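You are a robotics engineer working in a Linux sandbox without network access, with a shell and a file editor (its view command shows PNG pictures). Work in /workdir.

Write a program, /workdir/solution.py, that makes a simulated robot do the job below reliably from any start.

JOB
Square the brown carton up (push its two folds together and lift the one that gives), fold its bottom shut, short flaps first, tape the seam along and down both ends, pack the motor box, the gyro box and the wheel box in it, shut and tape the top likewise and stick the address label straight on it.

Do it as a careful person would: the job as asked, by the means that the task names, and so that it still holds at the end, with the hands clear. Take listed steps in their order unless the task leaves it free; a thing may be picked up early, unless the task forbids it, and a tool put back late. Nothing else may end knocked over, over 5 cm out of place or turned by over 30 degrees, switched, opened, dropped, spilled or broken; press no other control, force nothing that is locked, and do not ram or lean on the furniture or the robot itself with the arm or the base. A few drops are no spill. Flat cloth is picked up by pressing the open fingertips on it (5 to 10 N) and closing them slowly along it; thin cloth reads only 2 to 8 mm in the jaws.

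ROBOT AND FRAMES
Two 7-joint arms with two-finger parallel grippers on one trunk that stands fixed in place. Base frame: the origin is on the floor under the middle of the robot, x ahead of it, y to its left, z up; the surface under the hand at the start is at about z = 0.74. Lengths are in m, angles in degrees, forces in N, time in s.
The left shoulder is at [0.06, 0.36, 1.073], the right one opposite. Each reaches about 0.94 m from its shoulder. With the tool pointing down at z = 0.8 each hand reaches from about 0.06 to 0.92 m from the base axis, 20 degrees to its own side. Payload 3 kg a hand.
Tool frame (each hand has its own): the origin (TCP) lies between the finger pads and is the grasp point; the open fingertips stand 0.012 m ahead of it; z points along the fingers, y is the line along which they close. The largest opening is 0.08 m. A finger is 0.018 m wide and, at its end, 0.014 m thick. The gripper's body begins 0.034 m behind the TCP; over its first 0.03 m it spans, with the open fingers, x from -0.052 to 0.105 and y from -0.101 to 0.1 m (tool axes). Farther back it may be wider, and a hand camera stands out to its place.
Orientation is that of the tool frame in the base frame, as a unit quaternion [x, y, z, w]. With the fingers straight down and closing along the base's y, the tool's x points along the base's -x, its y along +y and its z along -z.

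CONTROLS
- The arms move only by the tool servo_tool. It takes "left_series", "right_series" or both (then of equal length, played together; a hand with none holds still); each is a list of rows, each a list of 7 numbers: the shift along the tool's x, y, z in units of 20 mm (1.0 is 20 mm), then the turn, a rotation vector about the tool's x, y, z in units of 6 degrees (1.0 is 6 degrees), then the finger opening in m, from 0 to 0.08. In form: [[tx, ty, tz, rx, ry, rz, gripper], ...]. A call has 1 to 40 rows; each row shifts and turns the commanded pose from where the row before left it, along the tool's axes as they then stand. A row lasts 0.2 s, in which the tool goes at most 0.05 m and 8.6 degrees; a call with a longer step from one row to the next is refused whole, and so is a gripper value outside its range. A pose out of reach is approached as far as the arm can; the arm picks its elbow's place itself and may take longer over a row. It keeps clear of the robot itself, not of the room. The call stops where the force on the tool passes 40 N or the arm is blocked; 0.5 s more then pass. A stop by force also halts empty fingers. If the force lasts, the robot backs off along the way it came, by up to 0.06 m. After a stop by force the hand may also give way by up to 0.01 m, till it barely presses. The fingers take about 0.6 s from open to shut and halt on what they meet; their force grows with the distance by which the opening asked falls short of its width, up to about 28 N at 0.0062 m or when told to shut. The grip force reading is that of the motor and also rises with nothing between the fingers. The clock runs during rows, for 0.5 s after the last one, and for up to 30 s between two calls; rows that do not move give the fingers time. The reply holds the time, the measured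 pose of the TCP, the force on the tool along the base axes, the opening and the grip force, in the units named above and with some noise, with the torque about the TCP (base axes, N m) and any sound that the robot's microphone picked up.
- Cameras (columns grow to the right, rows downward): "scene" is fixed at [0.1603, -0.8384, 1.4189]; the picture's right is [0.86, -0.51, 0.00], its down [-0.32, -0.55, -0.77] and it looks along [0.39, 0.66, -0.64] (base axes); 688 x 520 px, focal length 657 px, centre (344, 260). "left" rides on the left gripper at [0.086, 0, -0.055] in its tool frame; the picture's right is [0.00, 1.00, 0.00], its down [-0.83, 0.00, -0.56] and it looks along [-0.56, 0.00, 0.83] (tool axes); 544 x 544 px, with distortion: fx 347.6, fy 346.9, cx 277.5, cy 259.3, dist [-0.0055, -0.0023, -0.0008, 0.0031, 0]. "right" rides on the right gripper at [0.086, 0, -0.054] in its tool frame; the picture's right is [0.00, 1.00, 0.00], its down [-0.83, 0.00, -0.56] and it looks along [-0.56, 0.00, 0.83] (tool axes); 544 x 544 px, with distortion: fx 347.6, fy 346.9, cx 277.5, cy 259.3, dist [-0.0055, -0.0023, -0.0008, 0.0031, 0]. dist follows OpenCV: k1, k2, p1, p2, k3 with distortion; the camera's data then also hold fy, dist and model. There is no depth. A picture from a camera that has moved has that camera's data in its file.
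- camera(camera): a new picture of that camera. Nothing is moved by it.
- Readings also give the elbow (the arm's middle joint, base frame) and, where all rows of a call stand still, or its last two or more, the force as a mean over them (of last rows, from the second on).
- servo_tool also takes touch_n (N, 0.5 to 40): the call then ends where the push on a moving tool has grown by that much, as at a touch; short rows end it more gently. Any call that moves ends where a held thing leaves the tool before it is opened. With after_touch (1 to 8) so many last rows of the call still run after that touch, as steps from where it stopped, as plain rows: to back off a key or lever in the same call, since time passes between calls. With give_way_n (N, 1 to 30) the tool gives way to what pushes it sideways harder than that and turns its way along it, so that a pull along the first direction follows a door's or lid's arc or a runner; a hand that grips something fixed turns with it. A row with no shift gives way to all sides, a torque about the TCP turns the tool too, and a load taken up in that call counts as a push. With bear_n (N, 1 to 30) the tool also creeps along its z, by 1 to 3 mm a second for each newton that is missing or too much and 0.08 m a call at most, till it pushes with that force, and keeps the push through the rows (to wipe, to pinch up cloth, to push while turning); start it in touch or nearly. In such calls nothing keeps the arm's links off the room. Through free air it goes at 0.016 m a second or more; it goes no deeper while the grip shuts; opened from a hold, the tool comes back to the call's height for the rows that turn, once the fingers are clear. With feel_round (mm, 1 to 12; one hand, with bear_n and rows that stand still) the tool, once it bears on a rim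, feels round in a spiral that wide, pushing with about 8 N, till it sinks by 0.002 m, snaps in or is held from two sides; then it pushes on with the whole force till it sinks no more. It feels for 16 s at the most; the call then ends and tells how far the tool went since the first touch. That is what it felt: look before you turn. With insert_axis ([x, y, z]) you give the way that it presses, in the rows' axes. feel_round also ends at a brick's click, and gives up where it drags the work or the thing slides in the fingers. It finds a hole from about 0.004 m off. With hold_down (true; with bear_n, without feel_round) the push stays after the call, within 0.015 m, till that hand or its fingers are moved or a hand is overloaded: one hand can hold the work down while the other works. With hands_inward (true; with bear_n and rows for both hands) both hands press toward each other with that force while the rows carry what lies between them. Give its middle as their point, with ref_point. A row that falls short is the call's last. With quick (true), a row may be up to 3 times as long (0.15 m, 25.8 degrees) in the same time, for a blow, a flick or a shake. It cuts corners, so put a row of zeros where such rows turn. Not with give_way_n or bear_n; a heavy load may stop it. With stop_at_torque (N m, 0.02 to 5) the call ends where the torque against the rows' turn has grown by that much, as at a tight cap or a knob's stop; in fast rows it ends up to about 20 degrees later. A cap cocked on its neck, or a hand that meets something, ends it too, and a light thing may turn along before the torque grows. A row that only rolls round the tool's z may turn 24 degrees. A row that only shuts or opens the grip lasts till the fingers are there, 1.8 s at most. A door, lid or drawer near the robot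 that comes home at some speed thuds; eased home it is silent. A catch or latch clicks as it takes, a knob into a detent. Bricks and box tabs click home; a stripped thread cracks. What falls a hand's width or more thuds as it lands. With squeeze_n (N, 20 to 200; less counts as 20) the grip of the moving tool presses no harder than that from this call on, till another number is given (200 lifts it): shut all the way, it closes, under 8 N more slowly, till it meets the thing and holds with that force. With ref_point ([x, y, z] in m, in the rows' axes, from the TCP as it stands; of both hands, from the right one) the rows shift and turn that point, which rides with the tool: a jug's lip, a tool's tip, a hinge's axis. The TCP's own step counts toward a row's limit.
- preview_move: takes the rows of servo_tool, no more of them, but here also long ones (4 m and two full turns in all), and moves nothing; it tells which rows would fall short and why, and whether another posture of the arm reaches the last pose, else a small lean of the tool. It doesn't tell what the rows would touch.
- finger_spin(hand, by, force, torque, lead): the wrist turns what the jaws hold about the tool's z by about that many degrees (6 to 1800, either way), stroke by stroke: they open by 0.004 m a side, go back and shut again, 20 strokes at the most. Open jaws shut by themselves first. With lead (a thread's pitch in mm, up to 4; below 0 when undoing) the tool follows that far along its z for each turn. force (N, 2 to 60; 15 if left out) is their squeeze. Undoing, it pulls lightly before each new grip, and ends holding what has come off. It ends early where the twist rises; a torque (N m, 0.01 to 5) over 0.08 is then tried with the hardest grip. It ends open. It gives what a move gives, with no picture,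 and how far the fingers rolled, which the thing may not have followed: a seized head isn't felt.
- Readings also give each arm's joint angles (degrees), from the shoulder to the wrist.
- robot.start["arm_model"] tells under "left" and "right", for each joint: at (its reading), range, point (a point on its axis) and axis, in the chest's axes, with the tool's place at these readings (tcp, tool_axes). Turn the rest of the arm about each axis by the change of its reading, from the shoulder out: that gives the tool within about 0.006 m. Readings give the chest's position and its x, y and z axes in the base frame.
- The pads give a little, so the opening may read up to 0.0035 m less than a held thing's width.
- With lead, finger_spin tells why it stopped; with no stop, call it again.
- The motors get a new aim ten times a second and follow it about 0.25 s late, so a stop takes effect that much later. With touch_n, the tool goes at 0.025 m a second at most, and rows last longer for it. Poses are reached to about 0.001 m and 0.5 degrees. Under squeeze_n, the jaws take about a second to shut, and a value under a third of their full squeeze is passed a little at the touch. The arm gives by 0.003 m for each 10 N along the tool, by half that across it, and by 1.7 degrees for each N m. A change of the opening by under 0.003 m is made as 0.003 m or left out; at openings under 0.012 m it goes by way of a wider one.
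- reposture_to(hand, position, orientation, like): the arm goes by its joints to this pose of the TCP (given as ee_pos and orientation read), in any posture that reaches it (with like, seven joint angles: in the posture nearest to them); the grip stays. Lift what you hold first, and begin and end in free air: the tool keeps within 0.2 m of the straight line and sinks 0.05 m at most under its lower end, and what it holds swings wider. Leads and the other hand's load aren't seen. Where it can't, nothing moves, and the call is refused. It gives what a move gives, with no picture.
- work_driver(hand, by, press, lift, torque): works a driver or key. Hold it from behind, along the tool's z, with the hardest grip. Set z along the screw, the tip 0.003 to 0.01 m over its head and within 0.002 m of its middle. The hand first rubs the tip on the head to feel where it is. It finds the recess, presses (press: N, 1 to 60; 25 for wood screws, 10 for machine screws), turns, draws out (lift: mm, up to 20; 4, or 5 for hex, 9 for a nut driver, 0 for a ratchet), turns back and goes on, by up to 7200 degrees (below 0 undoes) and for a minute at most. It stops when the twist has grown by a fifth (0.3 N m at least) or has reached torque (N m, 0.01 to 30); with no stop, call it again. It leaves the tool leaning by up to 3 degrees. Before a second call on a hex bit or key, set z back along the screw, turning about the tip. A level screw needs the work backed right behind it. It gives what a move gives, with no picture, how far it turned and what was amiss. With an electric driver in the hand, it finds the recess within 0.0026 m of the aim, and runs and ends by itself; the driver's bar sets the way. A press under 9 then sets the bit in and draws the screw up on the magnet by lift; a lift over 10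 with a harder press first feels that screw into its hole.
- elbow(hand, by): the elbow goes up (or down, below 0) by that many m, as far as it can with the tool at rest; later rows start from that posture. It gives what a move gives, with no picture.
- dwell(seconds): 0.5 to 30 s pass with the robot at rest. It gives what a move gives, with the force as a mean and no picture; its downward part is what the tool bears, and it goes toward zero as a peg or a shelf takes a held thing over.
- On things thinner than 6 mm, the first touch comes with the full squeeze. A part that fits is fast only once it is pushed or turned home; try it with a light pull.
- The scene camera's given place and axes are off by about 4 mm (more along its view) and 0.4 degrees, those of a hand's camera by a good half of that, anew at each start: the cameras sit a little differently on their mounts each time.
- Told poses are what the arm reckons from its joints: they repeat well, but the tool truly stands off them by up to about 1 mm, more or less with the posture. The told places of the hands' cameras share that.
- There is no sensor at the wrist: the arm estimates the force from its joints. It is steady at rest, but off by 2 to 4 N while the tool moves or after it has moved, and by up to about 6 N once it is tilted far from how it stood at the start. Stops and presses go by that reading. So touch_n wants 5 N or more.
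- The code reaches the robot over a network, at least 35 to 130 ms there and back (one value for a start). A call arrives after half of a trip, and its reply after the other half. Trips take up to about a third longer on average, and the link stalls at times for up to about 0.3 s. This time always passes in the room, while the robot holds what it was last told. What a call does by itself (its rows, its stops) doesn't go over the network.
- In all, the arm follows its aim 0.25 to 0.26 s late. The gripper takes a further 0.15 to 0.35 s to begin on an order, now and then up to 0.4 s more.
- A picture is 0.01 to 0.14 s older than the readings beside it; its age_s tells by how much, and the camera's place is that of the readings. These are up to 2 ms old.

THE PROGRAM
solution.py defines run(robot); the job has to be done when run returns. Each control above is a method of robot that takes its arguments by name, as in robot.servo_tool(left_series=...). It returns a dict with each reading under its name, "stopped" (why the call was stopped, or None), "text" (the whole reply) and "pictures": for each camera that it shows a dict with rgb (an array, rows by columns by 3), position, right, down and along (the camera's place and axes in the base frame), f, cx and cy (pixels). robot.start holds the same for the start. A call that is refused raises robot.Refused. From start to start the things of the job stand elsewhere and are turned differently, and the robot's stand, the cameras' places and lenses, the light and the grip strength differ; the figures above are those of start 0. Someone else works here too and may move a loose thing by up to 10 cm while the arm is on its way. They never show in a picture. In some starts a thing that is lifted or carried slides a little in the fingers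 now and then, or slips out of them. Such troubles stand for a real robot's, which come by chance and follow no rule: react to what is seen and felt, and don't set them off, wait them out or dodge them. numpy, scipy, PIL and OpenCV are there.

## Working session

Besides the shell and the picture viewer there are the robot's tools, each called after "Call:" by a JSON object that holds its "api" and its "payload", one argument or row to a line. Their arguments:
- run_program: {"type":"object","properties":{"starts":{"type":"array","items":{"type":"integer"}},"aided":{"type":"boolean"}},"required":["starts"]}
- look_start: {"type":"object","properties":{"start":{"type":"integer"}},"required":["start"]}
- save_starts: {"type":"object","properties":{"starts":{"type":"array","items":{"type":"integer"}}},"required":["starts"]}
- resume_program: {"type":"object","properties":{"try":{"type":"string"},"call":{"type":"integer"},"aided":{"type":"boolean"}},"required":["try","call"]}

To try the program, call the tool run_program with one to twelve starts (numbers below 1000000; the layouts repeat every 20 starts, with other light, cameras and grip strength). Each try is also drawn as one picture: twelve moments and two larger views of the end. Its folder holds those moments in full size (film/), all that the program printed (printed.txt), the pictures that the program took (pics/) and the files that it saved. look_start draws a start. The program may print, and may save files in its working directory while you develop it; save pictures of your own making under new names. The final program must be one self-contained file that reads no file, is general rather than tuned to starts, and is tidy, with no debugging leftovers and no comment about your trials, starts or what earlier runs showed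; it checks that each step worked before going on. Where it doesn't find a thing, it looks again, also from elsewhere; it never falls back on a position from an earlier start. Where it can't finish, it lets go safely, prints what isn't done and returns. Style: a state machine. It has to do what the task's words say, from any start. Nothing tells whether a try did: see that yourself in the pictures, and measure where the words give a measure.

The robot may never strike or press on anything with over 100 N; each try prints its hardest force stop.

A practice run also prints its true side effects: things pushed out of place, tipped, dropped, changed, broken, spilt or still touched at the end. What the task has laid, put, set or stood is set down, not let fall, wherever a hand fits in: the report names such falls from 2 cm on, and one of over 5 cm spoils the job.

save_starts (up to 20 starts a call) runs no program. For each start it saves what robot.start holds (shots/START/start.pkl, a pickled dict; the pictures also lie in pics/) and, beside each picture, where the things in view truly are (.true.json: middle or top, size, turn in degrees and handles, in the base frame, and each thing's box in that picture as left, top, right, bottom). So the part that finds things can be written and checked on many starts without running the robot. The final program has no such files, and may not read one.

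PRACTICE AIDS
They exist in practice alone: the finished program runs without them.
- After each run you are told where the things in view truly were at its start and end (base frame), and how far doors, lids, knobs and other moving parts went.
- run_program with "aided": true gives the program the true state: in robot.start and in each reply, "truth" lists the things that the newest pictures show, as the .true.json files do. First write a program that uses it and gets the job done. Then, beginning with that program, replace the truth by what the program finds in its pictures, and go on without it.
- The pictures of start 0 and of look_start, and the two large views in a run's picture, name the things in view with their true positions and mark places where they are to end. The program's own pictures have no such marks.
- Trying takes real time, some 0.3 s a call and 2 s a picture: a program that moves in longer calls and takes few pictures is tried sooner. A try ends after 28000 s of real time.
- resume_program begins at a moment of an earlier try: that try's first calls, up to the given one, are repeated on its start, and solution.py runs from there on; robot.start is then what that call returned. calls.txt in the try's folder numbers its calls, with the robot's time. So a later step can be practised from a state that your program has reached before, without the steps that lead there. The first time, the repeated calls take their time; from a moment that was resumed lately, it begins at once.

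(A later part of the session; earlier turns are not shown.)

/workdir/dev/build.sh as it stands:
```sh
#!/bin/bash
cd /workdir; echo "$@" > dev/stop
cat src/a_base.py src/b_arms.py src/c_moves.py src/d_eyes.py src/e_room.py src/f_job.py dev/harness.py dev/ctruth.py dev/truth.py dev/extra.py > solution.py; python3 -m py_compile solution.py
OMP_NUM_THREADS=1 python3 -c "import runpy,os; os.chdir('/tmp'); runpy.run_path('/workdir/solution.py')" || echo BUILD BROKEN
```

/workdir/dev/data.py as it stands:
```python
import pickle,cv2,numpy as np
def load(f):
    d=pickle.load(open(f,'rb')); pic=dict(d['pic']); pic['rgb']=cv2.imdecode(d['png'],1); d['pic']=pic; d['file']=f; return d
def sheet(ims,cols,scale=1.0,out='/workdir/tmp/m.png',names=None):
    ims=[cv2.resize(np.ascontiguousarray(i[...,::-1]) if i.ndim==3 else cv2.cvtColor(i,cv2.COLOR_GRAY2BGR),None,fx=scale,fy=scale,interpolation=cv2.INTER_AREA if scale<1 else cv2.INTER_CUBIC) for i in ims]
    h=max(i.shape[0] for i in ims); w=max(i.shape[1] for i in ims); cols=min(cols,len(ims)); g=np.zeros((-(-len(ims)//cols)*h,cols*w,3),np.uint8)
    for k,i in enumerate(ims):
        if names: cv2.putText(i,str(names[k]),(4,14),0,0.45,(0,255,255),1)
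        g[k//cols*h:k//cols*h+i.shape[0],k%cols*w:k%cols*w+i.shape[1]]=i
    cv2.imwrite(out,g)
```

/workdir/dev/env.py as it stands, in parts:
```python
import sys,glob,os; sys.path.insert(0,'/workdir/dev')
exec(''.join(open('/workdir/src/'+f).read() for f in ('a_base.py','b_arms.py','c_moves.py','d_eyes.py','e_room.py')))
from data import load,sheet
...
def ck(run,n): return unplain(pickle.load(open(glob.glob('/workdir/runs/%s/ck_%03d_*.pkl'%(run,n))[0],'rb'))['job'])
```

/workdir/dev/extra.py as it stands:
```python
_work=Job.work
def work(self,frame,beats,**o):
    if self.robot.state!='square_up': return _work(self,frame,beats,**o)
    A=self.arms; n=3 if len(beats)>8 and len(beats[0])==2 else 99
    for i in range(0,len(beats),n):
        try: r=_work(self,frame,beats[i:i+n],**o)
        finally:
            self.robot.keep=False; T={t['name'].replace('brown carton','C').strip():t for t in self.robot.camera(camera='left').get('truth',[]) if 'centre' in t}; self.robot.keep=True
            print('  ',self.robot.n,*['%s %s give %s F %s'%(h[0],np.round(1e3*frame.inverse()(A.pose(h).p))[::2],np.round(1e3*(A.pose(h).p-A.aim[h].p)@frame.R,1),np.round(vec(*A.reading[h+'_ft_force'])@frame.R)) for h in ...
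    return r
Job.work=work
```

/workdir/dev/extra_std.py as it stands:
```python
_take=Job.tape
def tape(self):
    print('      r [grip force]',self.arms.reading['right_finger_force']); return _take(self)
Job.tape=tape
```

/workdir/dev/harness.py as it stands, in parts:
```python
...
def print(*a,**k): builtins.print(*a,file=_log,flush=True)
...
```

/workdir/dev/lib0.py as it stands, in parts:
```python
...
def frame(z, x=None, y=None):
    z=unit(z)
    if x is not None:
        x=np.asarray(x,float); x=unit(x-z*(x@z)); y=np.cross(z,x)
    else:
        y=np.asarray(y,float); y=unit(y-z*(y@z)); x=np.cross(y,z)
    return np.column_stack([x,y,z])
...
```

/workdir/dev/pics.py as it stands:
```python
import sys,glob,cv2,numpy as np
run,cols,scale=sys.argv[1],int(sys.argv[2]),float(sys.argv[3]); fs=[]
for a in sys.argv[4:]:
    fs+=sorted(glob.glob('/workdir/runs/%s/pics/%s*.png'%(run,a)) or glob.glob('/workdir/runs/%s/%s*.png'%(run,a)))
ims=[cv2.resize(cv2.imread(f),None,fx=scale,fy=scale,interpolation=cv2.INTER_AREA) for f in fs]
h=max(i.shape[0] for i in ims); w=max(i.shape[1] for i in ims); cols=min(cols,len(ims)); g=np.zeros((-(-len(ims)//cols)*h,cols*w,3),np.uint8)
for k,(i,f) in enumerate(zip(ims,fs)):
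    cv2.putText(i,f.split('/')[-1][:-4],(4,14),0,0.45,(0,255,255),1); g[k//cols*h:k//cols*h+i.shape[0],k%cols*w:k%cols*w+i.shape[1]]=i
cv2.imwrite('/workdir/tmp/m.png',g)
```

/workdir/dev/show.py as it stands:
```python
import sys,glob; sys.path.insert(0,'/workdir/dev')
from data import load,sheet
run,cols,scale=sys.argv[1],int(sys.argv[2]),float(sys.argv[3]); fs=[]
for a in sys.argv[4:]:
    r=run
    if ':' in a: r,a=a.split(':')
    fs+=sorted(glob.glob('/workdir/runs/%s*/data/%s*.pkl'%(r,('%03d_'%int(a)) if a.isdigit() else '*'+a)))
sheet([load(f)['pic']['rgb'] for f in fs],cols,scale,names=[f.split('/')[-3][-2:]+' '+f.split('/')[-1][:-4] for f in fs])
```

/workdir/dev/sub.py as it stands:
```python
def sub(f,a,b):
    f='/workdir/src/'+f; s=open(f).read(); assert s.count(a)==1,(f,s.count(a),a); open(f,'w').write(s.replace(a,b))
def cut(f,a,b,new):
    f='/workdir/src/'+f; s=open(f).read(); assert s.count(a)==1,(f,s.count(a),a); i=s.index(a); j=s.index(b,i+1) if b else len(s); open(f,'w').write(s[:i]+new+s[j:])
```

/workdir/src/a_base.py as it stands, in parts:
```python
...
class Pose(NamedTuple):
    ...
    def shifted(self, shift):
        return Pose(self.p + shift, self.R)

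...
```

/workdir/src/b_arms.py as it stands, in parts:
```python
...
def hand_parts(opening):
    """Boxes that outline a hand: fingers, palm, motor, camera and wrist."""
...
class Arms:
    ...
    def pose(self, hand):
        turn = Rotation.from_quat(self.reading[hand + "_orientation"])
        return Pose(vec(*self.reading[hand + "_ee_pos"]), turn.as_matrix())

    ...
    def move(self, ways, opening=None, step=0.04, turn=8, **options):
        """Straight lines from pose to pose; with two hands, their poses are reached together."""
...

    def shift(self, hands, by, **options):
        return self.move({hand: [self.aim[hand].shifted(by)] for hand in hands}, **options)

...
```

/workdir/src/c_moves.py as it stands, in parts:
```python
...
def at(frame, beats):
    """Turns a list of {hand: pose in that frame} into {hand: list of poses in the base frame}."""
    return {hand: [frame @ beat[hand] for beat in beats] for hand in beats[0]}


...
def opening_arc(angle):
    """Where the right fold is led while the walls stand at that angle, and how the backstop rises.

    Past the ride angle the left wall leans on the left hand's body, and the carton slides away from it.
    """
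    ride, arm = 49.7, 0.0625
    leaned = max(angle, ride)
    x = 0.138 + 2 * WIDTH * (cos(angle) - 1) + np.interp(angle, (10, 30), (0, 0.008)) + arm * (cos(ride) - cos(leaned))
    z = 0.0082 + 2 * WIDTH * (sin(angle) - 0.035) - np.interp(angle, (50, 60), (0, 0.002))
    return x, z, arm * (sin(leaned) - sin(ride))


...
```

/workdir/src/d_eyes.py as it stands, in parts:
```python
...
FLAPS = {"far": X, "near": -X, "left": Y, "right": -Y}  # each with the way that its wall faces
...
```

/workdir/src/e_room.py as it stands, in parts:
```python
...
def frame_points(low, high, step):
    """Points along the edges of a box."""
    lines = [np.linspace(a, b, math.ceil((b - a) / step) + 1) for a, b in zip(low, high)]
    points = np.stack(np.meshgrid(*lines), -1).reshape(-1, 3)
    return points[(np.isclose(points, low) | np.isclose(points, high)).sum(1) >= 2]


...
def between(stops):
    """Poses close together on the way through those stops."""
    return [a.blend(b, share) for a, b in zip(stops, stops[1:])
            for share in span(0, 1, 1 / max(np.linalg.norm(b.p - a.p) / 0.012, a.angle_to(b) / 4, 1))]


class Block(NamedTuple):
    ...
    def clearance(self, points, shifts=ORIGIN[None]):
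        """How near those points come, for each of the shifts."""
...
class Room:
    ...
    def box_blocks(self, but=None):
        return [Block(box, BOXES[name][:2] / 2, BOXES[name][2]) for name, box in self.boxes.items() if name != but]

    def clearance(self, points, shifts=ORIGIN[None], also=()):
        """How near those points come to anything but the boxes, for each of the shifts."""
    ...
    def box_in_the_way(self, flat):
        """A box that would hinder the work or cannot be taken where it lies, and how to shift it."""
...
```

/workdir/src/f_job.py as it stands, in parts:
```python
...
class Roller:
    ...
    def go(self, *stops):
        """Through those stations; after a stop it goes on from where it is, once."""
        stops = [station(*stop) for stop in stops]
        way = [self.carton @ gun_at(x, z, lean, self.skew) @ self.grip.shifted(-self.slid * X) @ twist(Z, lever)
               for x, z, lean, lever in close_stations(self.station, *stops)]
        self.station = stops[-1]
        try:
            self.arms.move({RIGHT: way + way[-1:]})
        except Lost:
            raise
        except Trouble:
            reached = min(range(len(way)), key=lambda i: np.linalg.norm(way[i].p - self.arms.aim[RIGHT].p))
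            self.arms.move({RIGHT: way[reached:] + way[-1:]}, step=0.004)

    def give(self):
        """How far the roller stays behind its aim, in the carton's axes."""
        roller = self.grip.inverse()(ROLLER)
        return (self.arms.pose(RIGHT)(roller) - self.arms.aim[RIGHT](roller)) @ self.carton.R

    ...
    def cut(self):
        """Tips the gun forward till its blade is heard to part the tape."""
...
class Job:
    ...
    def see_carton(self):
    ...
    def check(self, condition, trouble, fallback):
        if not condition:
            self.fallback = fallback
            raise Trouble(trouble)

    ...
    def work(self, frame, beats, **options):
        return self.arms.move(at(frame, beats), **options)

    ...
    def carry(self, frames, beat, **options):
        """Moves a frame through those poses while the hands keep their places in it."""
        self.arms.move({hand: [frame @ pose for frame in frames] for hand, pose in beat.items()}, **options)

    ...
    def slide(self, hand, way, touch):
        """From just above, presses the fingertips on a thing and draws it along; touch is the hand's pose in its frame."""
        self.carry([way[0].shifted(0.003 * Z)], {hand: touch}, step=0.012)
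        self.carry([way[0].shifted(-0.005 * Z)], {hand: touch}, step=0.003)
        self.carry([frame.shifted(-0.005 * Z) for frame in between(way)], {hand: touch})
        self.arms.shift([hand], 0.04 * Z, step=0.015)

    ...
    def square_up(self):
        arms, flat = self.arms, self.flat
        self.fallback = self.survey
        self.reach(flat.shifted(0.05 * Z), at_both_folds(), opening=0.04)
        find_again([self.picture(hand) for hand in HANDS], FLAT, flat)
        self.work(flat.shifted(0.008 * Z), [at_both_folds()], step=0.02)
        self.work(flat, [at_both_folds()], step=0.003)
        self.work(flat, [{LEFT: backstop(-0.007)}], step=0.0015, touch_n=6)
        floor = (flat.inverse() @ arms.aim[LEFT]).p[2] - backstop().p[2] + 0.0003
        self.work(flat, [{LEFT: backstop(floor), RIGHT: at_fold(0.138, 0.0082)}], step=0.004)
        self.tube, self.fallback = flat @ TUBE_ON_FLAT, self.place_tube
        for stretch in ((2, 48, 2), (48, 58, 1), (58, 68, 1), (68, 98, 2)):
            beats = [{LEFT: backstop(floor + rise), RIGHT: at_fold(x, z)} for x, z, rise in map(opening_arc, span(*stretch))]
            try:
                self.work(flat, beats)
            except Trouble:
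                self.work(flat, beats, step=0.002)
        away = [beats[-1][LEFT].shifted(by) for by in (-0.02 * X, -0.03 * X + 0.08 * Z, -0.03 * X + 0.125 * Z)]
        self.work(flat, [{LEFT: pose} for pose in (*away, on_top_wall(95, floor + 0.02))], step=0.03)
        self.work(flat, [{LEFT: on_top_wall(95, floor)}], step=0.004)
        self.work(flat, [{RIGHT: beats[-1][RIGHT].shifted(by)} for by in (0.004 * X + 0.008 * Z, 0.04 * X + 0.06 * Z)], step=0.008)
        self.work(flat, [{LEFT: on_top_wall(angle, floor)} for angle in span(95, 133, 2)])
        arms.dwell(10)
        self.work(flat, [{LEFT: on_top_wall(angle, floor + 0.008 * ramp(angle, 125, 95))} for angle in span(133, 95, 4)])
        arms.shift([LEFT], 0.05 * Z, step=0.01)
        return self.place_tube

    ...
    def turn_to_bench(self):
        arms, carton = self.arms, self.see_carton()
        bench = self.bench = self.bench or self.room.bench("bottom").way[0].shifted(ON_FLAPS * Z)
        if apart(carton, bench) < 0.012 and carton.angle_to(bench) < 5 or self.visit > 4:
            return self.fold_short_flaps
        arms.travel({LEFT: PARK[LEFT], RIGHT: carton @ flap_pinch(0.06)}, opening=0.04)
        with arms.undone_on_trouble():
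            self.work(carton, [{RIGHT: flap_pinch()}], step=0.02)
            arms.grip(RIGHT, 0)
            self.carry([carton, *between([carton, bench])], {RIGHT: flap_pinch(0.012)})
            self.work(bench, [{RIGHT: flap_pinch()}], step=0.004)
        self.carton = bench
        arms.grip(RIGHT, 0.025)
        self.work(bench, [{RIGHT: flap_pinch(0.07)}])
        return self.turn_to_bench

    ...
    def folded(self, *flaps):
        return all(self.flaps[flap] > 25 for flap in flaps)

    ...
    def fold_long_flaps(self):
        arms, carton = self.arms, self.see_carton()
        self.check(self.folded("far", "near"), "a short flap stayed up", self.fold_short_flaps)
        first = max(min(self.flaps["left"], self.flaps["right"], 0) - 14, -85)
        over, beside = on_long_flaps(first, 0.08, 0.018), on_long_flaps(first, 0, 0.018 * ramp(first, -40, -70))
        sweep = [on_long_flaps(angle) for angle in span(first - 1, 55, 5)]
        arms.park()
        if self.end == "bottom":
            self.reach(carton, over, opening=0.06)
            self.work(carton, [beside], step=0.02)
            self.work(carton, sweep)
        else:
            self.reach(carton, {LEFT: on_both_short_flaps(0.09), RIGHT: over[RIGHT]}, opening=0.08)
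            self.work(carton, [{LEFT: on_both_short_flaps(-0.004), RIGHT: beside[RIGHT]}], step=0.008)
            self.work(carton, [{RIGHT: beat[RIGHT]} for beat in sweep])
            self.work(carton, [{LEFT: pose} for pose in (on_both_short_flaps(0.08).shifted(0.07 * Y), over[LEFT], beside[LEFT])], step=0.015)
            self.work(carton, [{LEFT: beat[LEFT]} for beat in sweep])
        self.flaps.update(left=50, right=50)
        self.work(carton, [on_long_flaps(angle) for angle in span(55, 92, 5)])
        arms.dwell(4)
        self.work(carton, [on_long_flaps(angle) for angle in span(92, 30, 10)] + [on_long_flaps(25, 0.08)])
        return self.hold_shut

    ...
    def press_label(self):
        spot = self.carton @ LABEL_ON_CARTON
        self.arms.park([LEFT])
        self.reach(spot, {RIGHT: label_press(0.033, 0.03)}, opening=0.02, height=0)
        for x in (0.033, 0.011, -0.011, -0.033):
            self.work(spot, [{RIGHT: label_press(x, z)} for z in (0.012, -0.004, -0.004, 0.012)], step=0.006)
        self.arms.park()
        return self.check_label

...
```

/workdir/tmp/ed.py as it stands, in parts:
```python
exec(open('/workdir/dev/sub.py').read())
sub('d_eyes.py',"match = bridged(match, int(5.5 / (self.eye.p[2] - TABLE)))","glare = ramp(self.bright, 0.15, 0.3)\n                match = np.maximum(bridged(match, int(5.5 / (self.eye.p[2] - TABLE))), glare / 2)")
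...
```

Call:
{"api": "resume_program", "payload": {
  "try": "100_start64",
  "call": 42,
  "aided": true
}}

```text
start 64: the program ran to its end; ended at 133 s after 68 calls; force stops 0; side effects: none; picture: runs/103_start64/film.png
truly, at the start (base frame, m): brown carton middle [0.567, -0.225, 0.742], turned 3.0 degrees; brown carton inside top [0.569, -0.263, 0.811], turned 3.0 degrees; gyro box middle [0.774, 0.15, 0.753], turned 80.0 degrees; wheel box middle [0.549, -0.043, 0.755], turned -82.0 degrees; address label middle [0.743, 0.023, 0.815], turned -113.0 degrees; brown carton left bottom flap middle [0.543, -0.301, 0.748], turned to 0.0 degrees (shut 90.0, open 0.0); red tape gun middle [0.668, -0.449, 0.769], turned 16.0 degrees; brown carton front bottom flap middle [0.571, -0.304, 0.742], turned to 0.0 degrees (shut 90.0, open 0.0); brown carton back bottom flap middle [0.706, -0.297, 0.75], turned to 0.0 degrees (shut 90.0, open 0.0); brown carton left wall middle [0.539, -0.226, 0.748], turned to 2.0 degrees (shut 90.0, open 0.0); brown carton back wall middle [0.702, -0.218, 0.75], turned to 178.0 degrees (shut 90.0, open 0.0); brown carton left top flap middle [0.535, -0.151, 0.748], turned to 0.0 degrees (shut 90.0, open 0.0); brown carton front top flap middle [0.563, -0.146, 0.742], turned to 0.0 degrees (shut 90.0, open 0.0); new propeller middle [0.599, -0.61, 0.765], turned 0.0 degrees; brown carton back top flap middle [0.697, -0.139, 0.75], turned to 0.0 degrees (shut 90.0, open 0.0); brown carton right top flap middle [0.725, -0.141, 0.744], turned to -0.0 degrees (shut 90.0, open 0.0)
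truly, at the end (base frame, m): brown carton middle [0.578, -0.119, 0.742], turned -41.0 degrees; motor box middle [0.533, 0.113, 0.758], turned 100.0 degrees; gyro box middle [0.774, 0.15, 0.753], turned 80.0 degrees; wheel box middle [0.628, 0.059, 0.755], turned -67.0 degrees; address label middle [0.743, 0.023, 0.815], turned -113.0 degrees; brown carton back wall middle [0.593, -0.132, 0.879], turned to 98.9 degrees (shut 90.0, open 0.0); brown carton right wall middle [0.659, -0.189, 0.81], turned to 81.1 degrees (shut 90.0, open 0.0); brown carton left wall middle [0.512, -0.062, 0.811], turned to 81.1 degrees (shut 90.0, open 0.0); brown carton back top flap middle [0.645, -0.073, 0.879], turned to 0.0 degrees (shut 90.0, open 0.0); brown carton back bottom flap middle [0.542, -0.192, 0.879], turned to 0.0 degrees (shut 90.0, open 0.0); brown carton right top flap middle [0.708, -0.132, 0.81], turned to -0.0 degrees (shut 90.0, open 0.0); brown carton right bottom flap middle [0.609, -0.246, 0.81], turned to 0.0 degrees (shut 90.0, open 0.0); brown carton left bottom flap middle [0.463, -0.119, 0.811], turned to 0.0 degrees (shut 90.0, open 0.0); brown carton left top flap middle [0.561, -0.005, 0.811], turned to 0.0 degrees (shut 90.0, open 0.0); brown carton front top flap middle [0.629, -0.059, 0.742], turned to 0.2 degrees (shut 90.0, open 0.0); label feeder middle [0.778, 0.008, 0.777], turned -113.0 degrees
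truly, parts that move: brown carton left bottom flap turns from 90 (shut) to 0 (open) degrees: 0 at the start, 0 to 0 on the way, 0 at the end; brown carton front bottom flap turns from 90 (shut) to 0 (open) degrees: 0 at the start, 0 to 0.1 on the way, 0.1 at the end; brown carton back bottom flap turns from 90 (shut) to 0 (open) degrees: 0 at the start, 0 to 0 on the way, 0 at the end; brown carton left wall turns from 90 (shut) to 0 (open) degrees: 2 at the start, 2 to 126.2 on the way, 81.1 at the end; brown carton back wall turns from 90 (shut) to 0 (open) degrees: 178 at the start, 53.8 to 178 on the way, 98.9 at the end; brown carton left top flap turns from 90 (shut) to 0 (open) degrees: 0 at the start, 0 to 0 on the way, 0 at the end; brown carton front top flap turns from 90 (shut) to 0 (open) degrees: 0 at the start, 0 to 0.2 on the way, 0.2 at the end; brown carton back top flap turns from 90 (shut) to 0 (open) degrees: 0 at the start, 0 to 0 on the way, 0 at the end
```

```bash
cd /workdir; cut -c1-200 runs/103_start64/log.txt
```

```text
resumed /workdir/runs/100_start64/ck_042_square_up.pkl
   47 carton at 0.604 -0.140 -40 err   1.3  -0.2   0.2 q0.80
   49 l [-180.   18.] give [ 0.4 -0.  -0.2] F [0. 1. 1.] r [185.  15.] give [-0.5 -0.6 -1.4] F [0. 1. 2.] lw 2.0 [-67.   1.  -6.] 0
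   51 l [-180.   18.] give [ 0.4  0.1 -0.6] F [-2.  0.  2.] r [184.  15.] give [-0.7 -0.5 -1.1] F [ 0. -0.  2.] lw 2.0 [-67.   1.   2.] 0
   53 l [-180.   13.] give [0. 0. 0.] F [1. 2. 3.] r [184.  15.] give [-0.7 -0.6 -1.1] F [ 0. -0.  2.] lw 2.0 [-67.   1.   2.] 0
   55 l [-185.   12.] give [-5.3 -0.6 -0.5] F [-17.   1.   7.] r [161.  19.] give [10.  -3.2  2.5] F [19.  1.  2.] lw 3.5 [-81.   1.   2.] 0
   57 l [-186.   12.] give [-5.7 -0.6 -0.5] F [-18.   1.   7.] r [159.  33.] give [ 9.7 -2.4  2.8] F [19. -1.  4.] lw 9.5 [-81.   1.   2.] 0
   59 l [-186.   12.] give [-5.7 -0.6 -0.5] F [-18.   1.   7.] r [156.  47.] give [ 7.8 -2.1  2.9] F [16. -2.  4.] lw 15.6 [-81.   1.   2.] 0
   61 l [-185.   12.] give [-5.4 -0.6 -0.5] F [-17.   1.   6.] r [152.  60.] give [ 6.  -1.7  2.2] F [13.  1.  3.] lw 21.4 [-81.   1.   2.] 0
   63 l [-185.   12.] give [-4.5 -0.4 -0.5] F [-15.   1.   6.] r [148.  73.] give [ 4.4 -1.5  2.2] F [10. -0.  4.] lw 27.5 [-80.   2.   2.] 0
   65 l [-184.   12.] give [-3.9 -0.5 -0.5] F [-10.   1.  -1.] r [142.  85.] give [ 3.7 -1.3  1.9] F [ 8. -1.  5.] lw 33.4 [-79.   1.   2.] 0
   67 l [-184.   12.] give [-3.5 -0.4 -0.5] F [-12.   1.   4.] r [133.  97.] give [ 3.5 -0.7  2.5] F [ 7. -0.  7.] lw 39.8 [-78.   2.   2.] 0
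   69 l [-184.   12.] give [-3.5 -0.4 -0.5] F [-12.   1.   4.] r [124. 108.] give [ 3.5 -1.1  2.5] F [ 8. -1.  7.] lw 46.2 [-77.   1.   2.] 0
   71 l [-183.   12.] give [-3.4 -0.3 -0.5] F [-10.   2.   3.] r [117. 114.] give [ 3.5 -1.   2.4] F [ 8. -1.  8.] lw 50.3 [-77.   1.   2.] 0
   73 l [-183.   13.] give [-3.4 -0.4 -1.3] F [-9.  1.  1.] r [112. 119.] give [ 2.6 -0.7  2.2] F [ 7. -2.  6.] lw 53.2 [-77.   1.   2.] 0
   75 l [-182.   14.] give [-2.3 -0.  -2. ] F [-8.  1. -2.] r [109. 122.] give [ 2.6 -0.4  1.5] F [ 7. -0.  5.] lw 55.8 [-76.   1.   3.] 1
   77 l [-182.   16.] give [-1.7 -0.2 -1.9] F [-8.  1. -3.] r [106. 125.] give [ 2.2 -0.5  1.3] F [ 8. -2.  6.] lw 57.2 [-75.   2.   2.] 0
   79 l [-182.   16.] give [-1.5 -0.4 -2.1] F [-7.  2. -2.] r [105. 126.] give [ 2.2 -0.7  1. ] F [ 8. -2.  5.] lw 57.7 [-74.   1.   2.] 0
   81 l [-182.   19.] give [-1.8 -0.1 -1.3] F [-8.  1. -1.] r [101. 128.] give [ 1.8 -0.8  0.3] F [ 9. -0.  3.] lw 59.8 [-74.   2.   2.] 0
   83 l [-182.   21.] give [-1.9 -0.3 -0.3] F [-8.  1.  1.] r [ 98. 131.] give [ 2.5 -1.2 -0.1] F [8. 0. 2.] lw 61.3 [-73.   1.   2.] 0
   85 l [-182.   22.] give [-2.3 -0.8 -0.5] F [-11.   2.   2.] r [ 95. 134.] give [ 2.4 -1.4  0.2] F [7. 0. 2.] lw 63.8 [-71.   2.   2.] 0
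   87 l [-182.   23.] give [-2.3 -0.6 -0.6] F [-12.   1.   2.] r [ 94. 135.] give [ 2.8 -1.4 -0. ] F [8. 0. 2.] lw 64.8 [-70.   1.   2.] 0
   89 l [-182.   25.] give [-2.2 -0.3 -0. ] F [-13.  -0.   3.] r [ 87. 140.] give [ 3.5 -0.5  0.2] F [9. 0. 3.] lw 71.5 [-62.   2.   2.] 0
   91 l [-183.   27.] give [-2.9 -0.3  0.4] F [-13.   1.   4.] r [ 80. 144.] give [ 3.6 -0.9  1.6] F [10.  1.  5.] lw 78.0 [-55.   2.   2.] 0
   93 l [-183.   28.] give [-3.1  0.   0.4] F [-14.   0.   4.] r [ 73. 147.] give [ 4.1 -1.1  2.3] F [9. 1. 6.] lw 84.3 [-47.   2.   2.] 0
   95 l [-182.   27.] give [-2.3 -0.  -0.3] F [-11.   1.   5.] r [ 64. 147.] give [2.7 0.  2.8] F [7. 1. 6.] lw 95.0 [-31.   2.   2.] 0
   97 l [-184.   26.] give [-4.1 -0.3 -0.8] F [-13.   1.   3.] r [ 59. 147.] give [ 5.5 -0.8  3.5] F [12.  0.  9.] lw 97.9 [-29.   1.   2.] 0
   99 l [-113.  172.] give [ 0.4 -1.1  0.1] F [-1. -0. -0.] r [ 54. 146.] give [-0.2 -0.2  2.4] F [-1. -2. 10.] lw 100.6  
   101 l [-113.  152.] give [ 0.4 -0.2  0.7] F [-0.  1.  3.] r [ 53. 145.] give [-1.4 -0.3  2.1] F [-1. -3. 11.] lw 101.0  
   103 l [-113.  152.] give [ 0.5 -0.3  0.7] F [0. 1. 4.] r [ 93. 201.] give [-1.2 -0.3 -2. ] F [0. 2. 1.] lw 100.9  
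   105 l [-194.  116.] give [0.4 0.  0.4] F [ 1. -0.  2.] r [ 92. 202.] give [-1.5 -0.2 -1.6] F [1. 1. 0.] lw 126.2  
   108 l [-114.  159.] give [-0.3 -0.3 -0.6] F [ 0. -0. -0.] r [ 92. 202.] give [-1.5 -0.1 -1.6] F [1. 2. 0.] lw 81.1  
== place_tube call 110 t=133
end 110 132.9 not done: ['square the carton up', 'fold the bottom shut', 'tape the bottom', 'pack the motor box', 'pack the gyro box', 'pack the wheel box', 'fold the top shut', 'tape the top', 'stick
```

```bash
cd /workdir; grep -B3 -A1 "STOP" runs/0[5-9]*/log.txt runs/100*/log.txt | grep -A3 "== square_up" | grep STOP | cut -c1-90; python3 - <<'E'
exec(open('/workdir/dev/sub.py').read())
sub('b_arms.py',"""    def shift(self, hands, by, **options):""","""    def persist(self, ways, tries=3, **options):
        \"\"\"Like move, but after a jolt has stopped the hands they go on from where they are.\"\"\"
        try:
            self.move(ways, **options)
        except Trouble as trouble:
            if isinstance(trouble, Lost) or tries == 1:
                raise
            behind = np.sum([[np.linalg.norm(pose.p - self.aim[hand].p) for pose in way] for hand, way in ways.items()], 0)
            self.persist({hand: way[behind.argmin():] for hand, way in ways.items()}, tries - 1, step=0.004)

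    def shift(self, hands, by, **options):""")
cut('f_job.py',"""        try:
            self.arms.move({RIGHT: way + way[-1:]})""","    def give(self):","""        self.arms.persist({RIGHT: way + way[-1:]}, tries=2)

""")
sub('f_job.py','''"""Through those stations; after a stop it goes on from where it is, once."""
        ''','')
sub('f_job.py',"""            try:
                self.work(flat, beats)
            except Trouble:
                self.work(flat, beats, step=0.002)
""","""            arms.persist(at(flat, beats), tries=4)
""")
E
cp dev/extra_std.py dev/extra.py; dev/build.sh place_tube survey
```

```text
runs/051_start23/log.txt:   STOP 46 stopped in row 7 (left hand): the force on the tool pa
runs/055_start20/log.txt:   STOP 38 stopped in row 14 (left hand): the force on the tool p
runs/055_start22/log.txt:   STOP 30 stopped in row 4 (left hand): the force on the tool pa
runs/055_start23/log.txt:   STOP 64 stopped in row 2 (right hand): the force on the tool p
runs/055_start24/log.txt:   STOP 62 stopped in row 29 (left hand): the force on the tool p
runs/055_start29/log.txt:   STOP 56 stopped in row 20 (left hand): the force on the tool p
runs/059_start20/log.txt:   STOP 58 stopped in row 3 (right hand): the force on the tool p
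runs/062_start40/log.txt:   STOP 42 stopped in row 3 (right hand): the force on the tool p
runs/062_start43/log.txt:   STOP 51 stopped in row 4 (left hand): the force on the tool pa
runs/074_start44/log.txt:   STOP 40 stopped in row 14 (left hand): the force on the tool p
runs/088_start55/log.txt:   STOP 83 stopped in row 5 (left hand): the force on the tool pa
runs/088_start59/log.txt:   STOP 60 stopped in row 5 (left hand): the force on the tool pa
runs/088_start59/log.txt:   STOP 62 stopped in row 12 (left hand): the force on the tool p
runs/100_start63/log.txt:   STOP 62 stopped in row 15 (left hand): the force on the tool p
runs/100_start64/log.txt:   STOP 52 stopped in row 13 (left hand): the force on the tool p
runs/100_start64/log.txt:   STOP 54 stopped in row 20 (left hand): the force on the tool p
```

Call:
{"api": "resume_program", "payload": {
  "try": "100_start64",
  "call": 42,
  "aided": true
}}

```text
start 64: the program ran to its end; ended at 121 s after 21 calls; force stops 0; side effects: none; picture: runs/104_start64/film.png
truly, at the start (base frame, m): brown carton middle [0.567, -0.225, 0.742], turned 3.0 degrees; brown carton inside top [0.569, -0.263, 0.811], turned 3.0 degrees; gyro box middle [0.774, 0.15, 0.753], turned 80.0 degrees; wheel box middle [0.549, -0.043, 0.755], turned -82.0 degrees; address label middle [0.743, 0.023, 0.815], turned -113.0 degrees; brown carton left bottom flap middle [0.543, -0.301, 0.748], turned to 0.0 degrees (shut 90.0, open 0.0); red tape gun middle [0.668, -0.449, 0.769], turned 16.0 degrees; brown carton front bottom flap middle [0.571, -0.304, 0.742], turned to 0.0 degrees (shut 90.0, open 0.0); brown carton back bottom flap middle [0.706, -0.297, 0.75], turned to 0.0 degrees (shut 90.0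, open 0.0); brown carton left wall middle [0.539, -0.226, 0.748], turned to 2.0 degrees (shut 90.0, open 0.0); brown carton back wall middle [0.702, -0.218, 0.75], turned to 178.0 degrees (shut 90.0, open 0.0); brown carton left top flap middle [0.535, -0.151, 0.748], turned to 0.0 degrees (shut 90.0, open 0.0); brown carton front top flap middle [0.563, -0.146, 0.742], turned to 0.0 degrees (shut 90.0, open 0.0); new propeller middle [0.599, -0.61, 0.765], turned 0.0 degrees; brown carton back top flap middle [0.697, -0.139, 0.75], turned to 0.0 degrees (shut 90.0, open 0.0); brown carton right top flap middle [0.725, -0.141, 0.744], turned to -0.0 degrees (shut 90.0, open 0.0)
truly, at the end (base frame, m): brown carton middle [0.579, -0.118, 0.742], turned -40.0 degrees; motor box middle [0.533, 0.113, 0.758], turned 100.0 degrees; gyro box middle [0.774, 0.15, 0.753], turned 80.0 degrees; wheel box middle [0.628, 0.059, 0.755], turned -67.0 degrees; address label middle [0.743, 0.023, 0.815], turned -113.0 degrees; brown carton back wall middle [0.594, -0.131, 0.879], turned to 98.4 degrees (shut 90.0, open 0.0); brown carton right wall middle [0.661, -0.187, 0.81], turned to 81.6 degrees (shut 90.0, open 0.0); brown carton left wall middle [0.513, -0.062, 0.811], turned to 81.6 degrees (shut 90.0, open 0.0); brown carton back bottom flap middle [0.543, -0.191, 0.879], turned to 0.0 degrees (shut 90.0, open 0.0); brown carton back top flap middle [0.645, -0.07, 0.879], turned to 0.0 degrees (shut 90.0, open 0.0); brown carton right bottom flap middle [0.612, -0.244, 0.81], turned to 0.0 degrees (shut 90.0, open 0.0); brown carton right top flap middle [0.709, -0.13, 0.81], turned to -0.0 degrees (shut 90.0, open 0.0); brown carton left bottom flap middle [0.464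, -0.119, 0.811], turned to -0.0 degrees (shut 90.0, open 0.0); brown carton left top flap middle [0.561, -0.004, 0.811], turned to -0.0 degrees (shut 90.0, open 0.0); brown carton front bottom flap middle [0.528, -0.178, 0.742], turned to 0.1 degrees (shut 90.0, open 0.0); brown carton front top flap middle [0.63, -0.058, 0.742], turned to 0.2 degrees (shut 90.0, open 0.0)
truly, parts that move: brown carton left bottom flap turns from 90 (shut) to 0 (open) degrees: 0 at the start, 0 to 0 on the way, -0 at the end; brown carton front bottom flap turns from 90 (shut) to 0 (open) degrees: 0 at the start, 0 to 0.1 on the way, 0.1 at the end; brown carton back bottom flap turns from 90 (shut) to 0 (open) degrees: 0 at the start, 0 to 0 on the way, 0 at the end; brown carton left wall turns from 90 (shut) to 0 (open) degrees: 2 at the start, 2 to 126.7 on the way, 81.6 at the end; brown carton back wall turns from 90 (shut) to 0 (open) degrees: 178 at the start, 53.3 to 178 on the way, 98.4 at the end; brown carton left top flap turns from 90 (shut) to 0 (open) degrees: 0 at the start, 0 to 0 on the way, -0 at the end; brown carton front top flap turns from 90 (shut) to 0 (open) degrees: 0 at the start, 0 to 0.2 on the way, 0.2 at the end; brown carton back top flap turns from 90 (shut) to 0 (open) degrees: 0 at the start, 0 to 0 on the way, 0 at the end
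```

```bash
cd /workdir; cut -c1-200 runs/104_start64/log.txt
```

```text
resumed /workdir/runs/100_start64/ck_042_square_up.pkl
   47 carton at 0.604 -0.141 -40 err   1.5  -0.2   0.0 q0.80
== place_tube call 63 t=121
end 63 120.9 not done: ['square the carton up', 'fold the bottom shut', 'tape the bottom', 'pack the motor box', 'pack the gyro box', 'pack the wheel box', 'fold the top shut', 'tape the top', 'stick 
```

```bash
cd /workdir; python3 - <<'E'
exec(open('/workdir/dev/sub.py').read())
sub('c_moves.py',"np.interp(angle, (10, 30), (0, 0.008))","np.interp(angle, (6, 22), (0, 0.008))")
E
sed -n '/== make_room call 14/,/== place_flat/p' runs/100_start69/log.txt | cut -c1-220; sed -n '/== make_room call 14/,/== survey/p' runs/088_start54/log.txt | cut -c1-220; cat > tmp/a.py <<'E'
exec(open('/workdir/dev/env.py').read())
LEAFLET_LEAN=36
for run in('100_start69','088_start54'):
    J=ck(run,14); rm=J['room']; name,way,touch,op=rm.box_in_the_way(J['flat'])
    H=way[0]@touch; print(name,way[0].p,way[0].yaw,way[1].p,way[1].yaw,op,H.p,H.R[:,2],H.R[:,0],'feeder',rm.feeder.p,rm.feeder.yaw,[ (n,b.p) for n,b in rm.boxes.items()])
    for i,p in enumerate(hand_parts(op)):
        P=H(frame_points(*p,0.005)); print(i,'%.0f'%(1e3*rm.clearance(P,also=rm.box_blocks(name))[0]),end='; ')
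    print()
E
OMP_NUM_THREADS=1 python3 tmp/a.py; python3 dev/pics.py 100_start69 4 0.8 019_left 02[0-3]_
```

```text
== make_room call 14 t=16
   17 wheel box at 0.455 0.128 27 err   0.6   0.9   0.3 q0.92
   STOP 20 stopped in row 4 (left hand): the force on the tool passed its limit at 40 N (the readings are from after the stop); the commanded pose is now the measured one
make_room: a move was stopped in row 4 (left hand): the force on the tool passed its limit at 40 N
  23 t=29  l[0.451 0.146 0.782] F[0 -2 1] g17.0 j4=145| r[0.440 -0.520 1.080] F[-0 1 0] g80.0 j4=142|  lw=2 | C [0.391, -0.062, 0.742] yaw -82.0 tilt 0
      l [  5  22  19 145 -26  16  94] elbow [0.25 0.32 1.34]
      r [-23 -24   0 142   0  62 -23] elbow [ 0.01 -0.34  1.4 ]
== survey call 24 t=30
   34 carton at 0.399 -0.130 98 err  -1.0  -1.3  -0.2 q0.97
   34 tape gun at 0.489 -0.354 1 err   0.9  -0.6   0.2 q0.90
   34 label feeder at 0.612 0.171 -27 err  -0.9  -1.9  -1.6 q0.86
   34 motor box at 0.327 0.178 150 err  -1.9  -2.0   0.3 q0.84
   34 gyro box at 0.375 0.260 174 err   3.0   0.2   3.6 q0.67
   34 wheel box at 0.451 0.143 19 err  -1.6   1.0  -0.2 q0.96
== make_room call 37 t=46
   40 wheel box at 0.452 0.144 19 err  -0.7   0.8   0.2 q0.99
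   47 wheel box at 0.462 0.201 20 err  -1.3  -0.6   0.7 q0.97
== make_room call 48 t=64
== place_flat call 51 t=70
== make_room call 14 t=16
   17 wheel box at 0.359 0.141 167 err  -0.5  -0.2   0.1 q0.99
   STOP 20 stopped in row 3 (left hand): the force on the tool passed its limit at 40 N (the readings are from after the stop); the commanded pose is now the measured one
make_room: a move was stopped in row 3 (left hand): the force on the tool passed its limit at 40 N
  23 t=30  l[0.346 0.140 0.782] F[1 0 3] g54.0 j4=161| r[0.440 -0.520 1.080] F[1 2 -0] g80.1 j4=142|  lw=2 | C [0.451, -0.052, 0.742] yaw -111.0 tilt 0
      l [ 35  13   2 161  -4   6 -62] elbow [0.18 0.27 1.36]
      r [-23 -24   0 142   0  62 -23] elbow [ 0.01 -0.34  1.4 ]
== survey call 24 t=31
wheel box [0.453 0.127 0.   ] 26.095931329840795 [0.443 0.187 0.   ] -3.904068670159205 0.01717691453623979 [0.453 0.127 0.782] [ 0.  0. -1.] [-0.558 -0.83   0.   ] feeder [0.612 0.171 0.815] -26.751464299531563 [('motor box', array([0.33 , 0.178, 0.758])), ('gyro box', array([0.376, 0.261, 0.753])), ('wheel box', array([0.453, 0.127, 0.755]))]
0 20; 1 20; 2 20; 3 20; 4 20; 5 20; 
wheel box [0.358 0.141 0.   ] 167.31467630977832 [0.318 0.141 0.   ] 167.31467630977832 0.05399999999999999 [0.358 0.141 0.782] [ 0.  0. -1.] [0.22  0.976 0.   ] feeder [0.592 0.208 0.815] 36.412393008116396 [('motor box', array([0.433, 0.247, 0.758])), ('gyro box', array([0.339, 0.238, 0.753])), ('wheel box', array([0.358, 0.141, 0.755]))]
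0 20; 1 20; 2 20; 3 20; 4 20; 5 20; 
```

View /workdir/tmp/m.png

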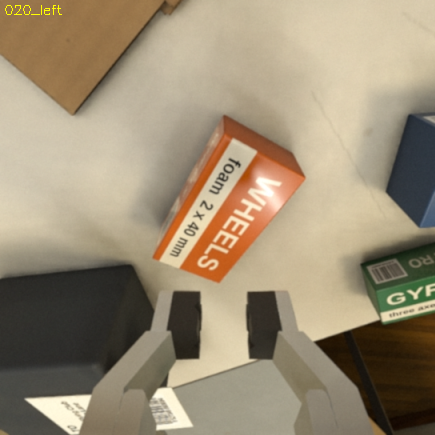

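```bash
cd /workdir; sed -n '/== check_tape/,/== fold_short_flaps call 236/p' runs/100_start81/log.txt | grep -v "^      \| t=.* l\[" | cut -c1-170;  python3 dev/show.py 100_start81 4 0.8 206 208 215 217
```

```text
== check_tape call 179 t=354
   184 carton at 0.553 -0.265 16 flaps 90 -8 90 80 (92 96 53 53) err   3.1   0.6   0.9 sh 87.1 q0.90
   189 taped False
   194 taped False
   199 taped False
check_tape: the tape does not hold the seam from end to end
== hold_shut call 203 t=375
   208 carton at 0.552 -0.265 16 flaps 90 -8 90 68 (92 96 53 53) err   2.2   0.4   1.0 sh 87.1 q0.90
hold_shut: a long flap stayed up
== fold_long_flaps call 212 t=381
   217 carton at 0.552 -0.266 16 flaps 90 -8 90 58 (92 96 53 53) err   1.6   0.0   0.8 sh 87.1 q0.90
fold_long_flaps: a short flap stayed up
== fold_short_flaps call 221 t=387
   226 carton at 0.553 -0.265 16 flaps 90 -8 90 56 (92 96 53 53) err   2.5   0.5   0.7 sh 87.1 q0.90
   STOP 231 stopped in row 23 (right hand): the force on the tool passed its limit at 49 N (the readings are from after the stop); the commanded pose is now the measured 
   STOP 232 stopped in row 3 (right hand): the force on the tool passed its limit at 45 N (the readings are from after the stop); the commanded pose is now the measured o
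fold_short_flaps: a move was stopped in row 3 (right hand): the force on the tool passed its limit at 45 N
== fold_short_flaps call 236 t=411
```

View /workdir/tmp/m.png

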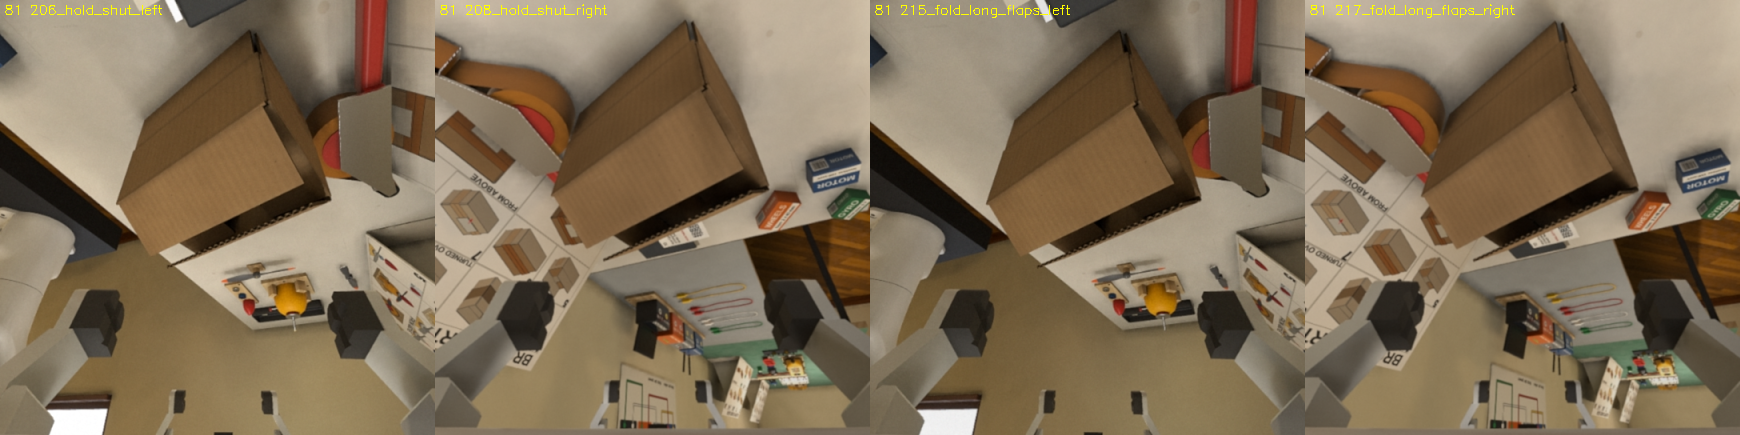

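```bash
cd /workdir; python3 - <<'E'
exec(open('/workdir/dev/sub.py').read())
sub('f_job.py',"""        arms, carton = self.arms, self.see_carton()
        self.check(self.folded(*FLAPS), "a long flap stayed up", self.fold_long_flaps)""","""        self.flaps.update(left=50, right=50)
        arms, carton = self.arms, self.see_carton()
        self.check(self.folded("left", "right"), "a long flap stayed up", self.fold_long_flaps)""")
sub('f_job.py',"""        self.carry([way[0].shifted(-0.005 * Z)], {hand: touch}, step=0.003)
        self.carry([frame.shifted(-0.005 * Z) for frame in between(way)], {hand: touch})
""","""        self.carry([way[0].shifted(-0.004 * Z)], {hand: touch}, step=0.003)
        self.arms.persist({hand: [frame.shifted(-0.004 * Z) @ touch for frame in between(way)]}, step=0.009)
""")
sub('f_job.py',"for z in (0.012, -0.004, -0.004, 0.012)], step=0.006)","for z in (0.012, -0.0035, -0.0035, 0.012)], step=0.004)")
E
for f in $(grep -l "held thing left\|thud" runs/0[5-9]*/log.txt runs/10*/log.txt); do echo "# $f"; grep -B4 "held thing left\|SOUND.*thud" $f | grep "==\|STOP\|SOUND\|in hand" | cut -c1-110 | tail -4; done 2>/dev/null | tail -70
```

```text
# runs/065_start43/log.txt
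== take_gun call 119 t=262
   STOP 130 stopped in row 3 (right hand): the held thing left the tool; the commanded pose is now the measure
# runs/078_start45/log.txt
== take_gun call 257 t=459
   STOP 266 stopped in row 3 (right hand): the held thing left the tool; the commanded pose is now the measure
# runs/078_start49/log.txt
== pack call 294 t=608
   STOP 310 stopped in row 8 (left hand): the held thing left the tool; the commanded pose is now the measured
   SOUND 310 ['thud']
# runs/078_start51/log.txt
   SOUND 483 ['rip, snap, rip']
   SOUND 485 ['snap']
   STOP 487 stopped in row 5 (right hand): the held thing left the tool; the commanded pose is now the measure
   SOUND 487 ['thud']
# runs/081_start45/log.txt
   STOP 216 stopped in row 4 (right hand): the held thing left the tool; the commanded pose is now the measure
# runs/088_start56/log.txt
== take_gun call 253 t=500
== tape call 263 t=515
   STOP 264 stopped in row 3 (right hand): the held thing left the tool; the commanded pose is now the measure
# runs/088_start57/log.txt
== pack call 255 t=566
   STOP 270 stopped in row 5 (left hand): the held thing left the tool; the commanded pose is now the measured
# runs/092_start59/log.txt
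   STOP 180 stopped in row 10 (right hand): the held thing left the tool; the commanded pose is now the measur
   SOUND 180 ['thud']
# runs/097_start59/log.txt
== put_gun_back call 298 t=471
   gun in hand [-6. -0. 13.] [-11.   0. -16.]
   in hand red [ -5.1   0.  -22.4] 25.6 q0.88 
   STOP 303 stopped in row 4 (right hand): the held thing left the tool; the commanded pose is now the measure
# runs/100_start63/log.txt
== put_gun_back call 245 t=497
   STOP 246 stopped in row 23 (right hand): the held thing left the tool; the commanded pose is now the measur
   SOUND 246 ['thud']
# runs/100_start68/log.txt
   SOUND 190 ['snap']
== put_gun_back call 193 t=395
   STOP 194 stopped in row 22 (right hand): the held thing left the tool; the commanded pose is now the measur
   SOUND 194 ['thud, thud']
# runs/100_start81/log.txt
== tape call 171 t=342
   STOP 172 stopped in row 19 (right hand): the held thing left the tool; the commanded pose is now the measur
   SOUND 172 ['thud']
```

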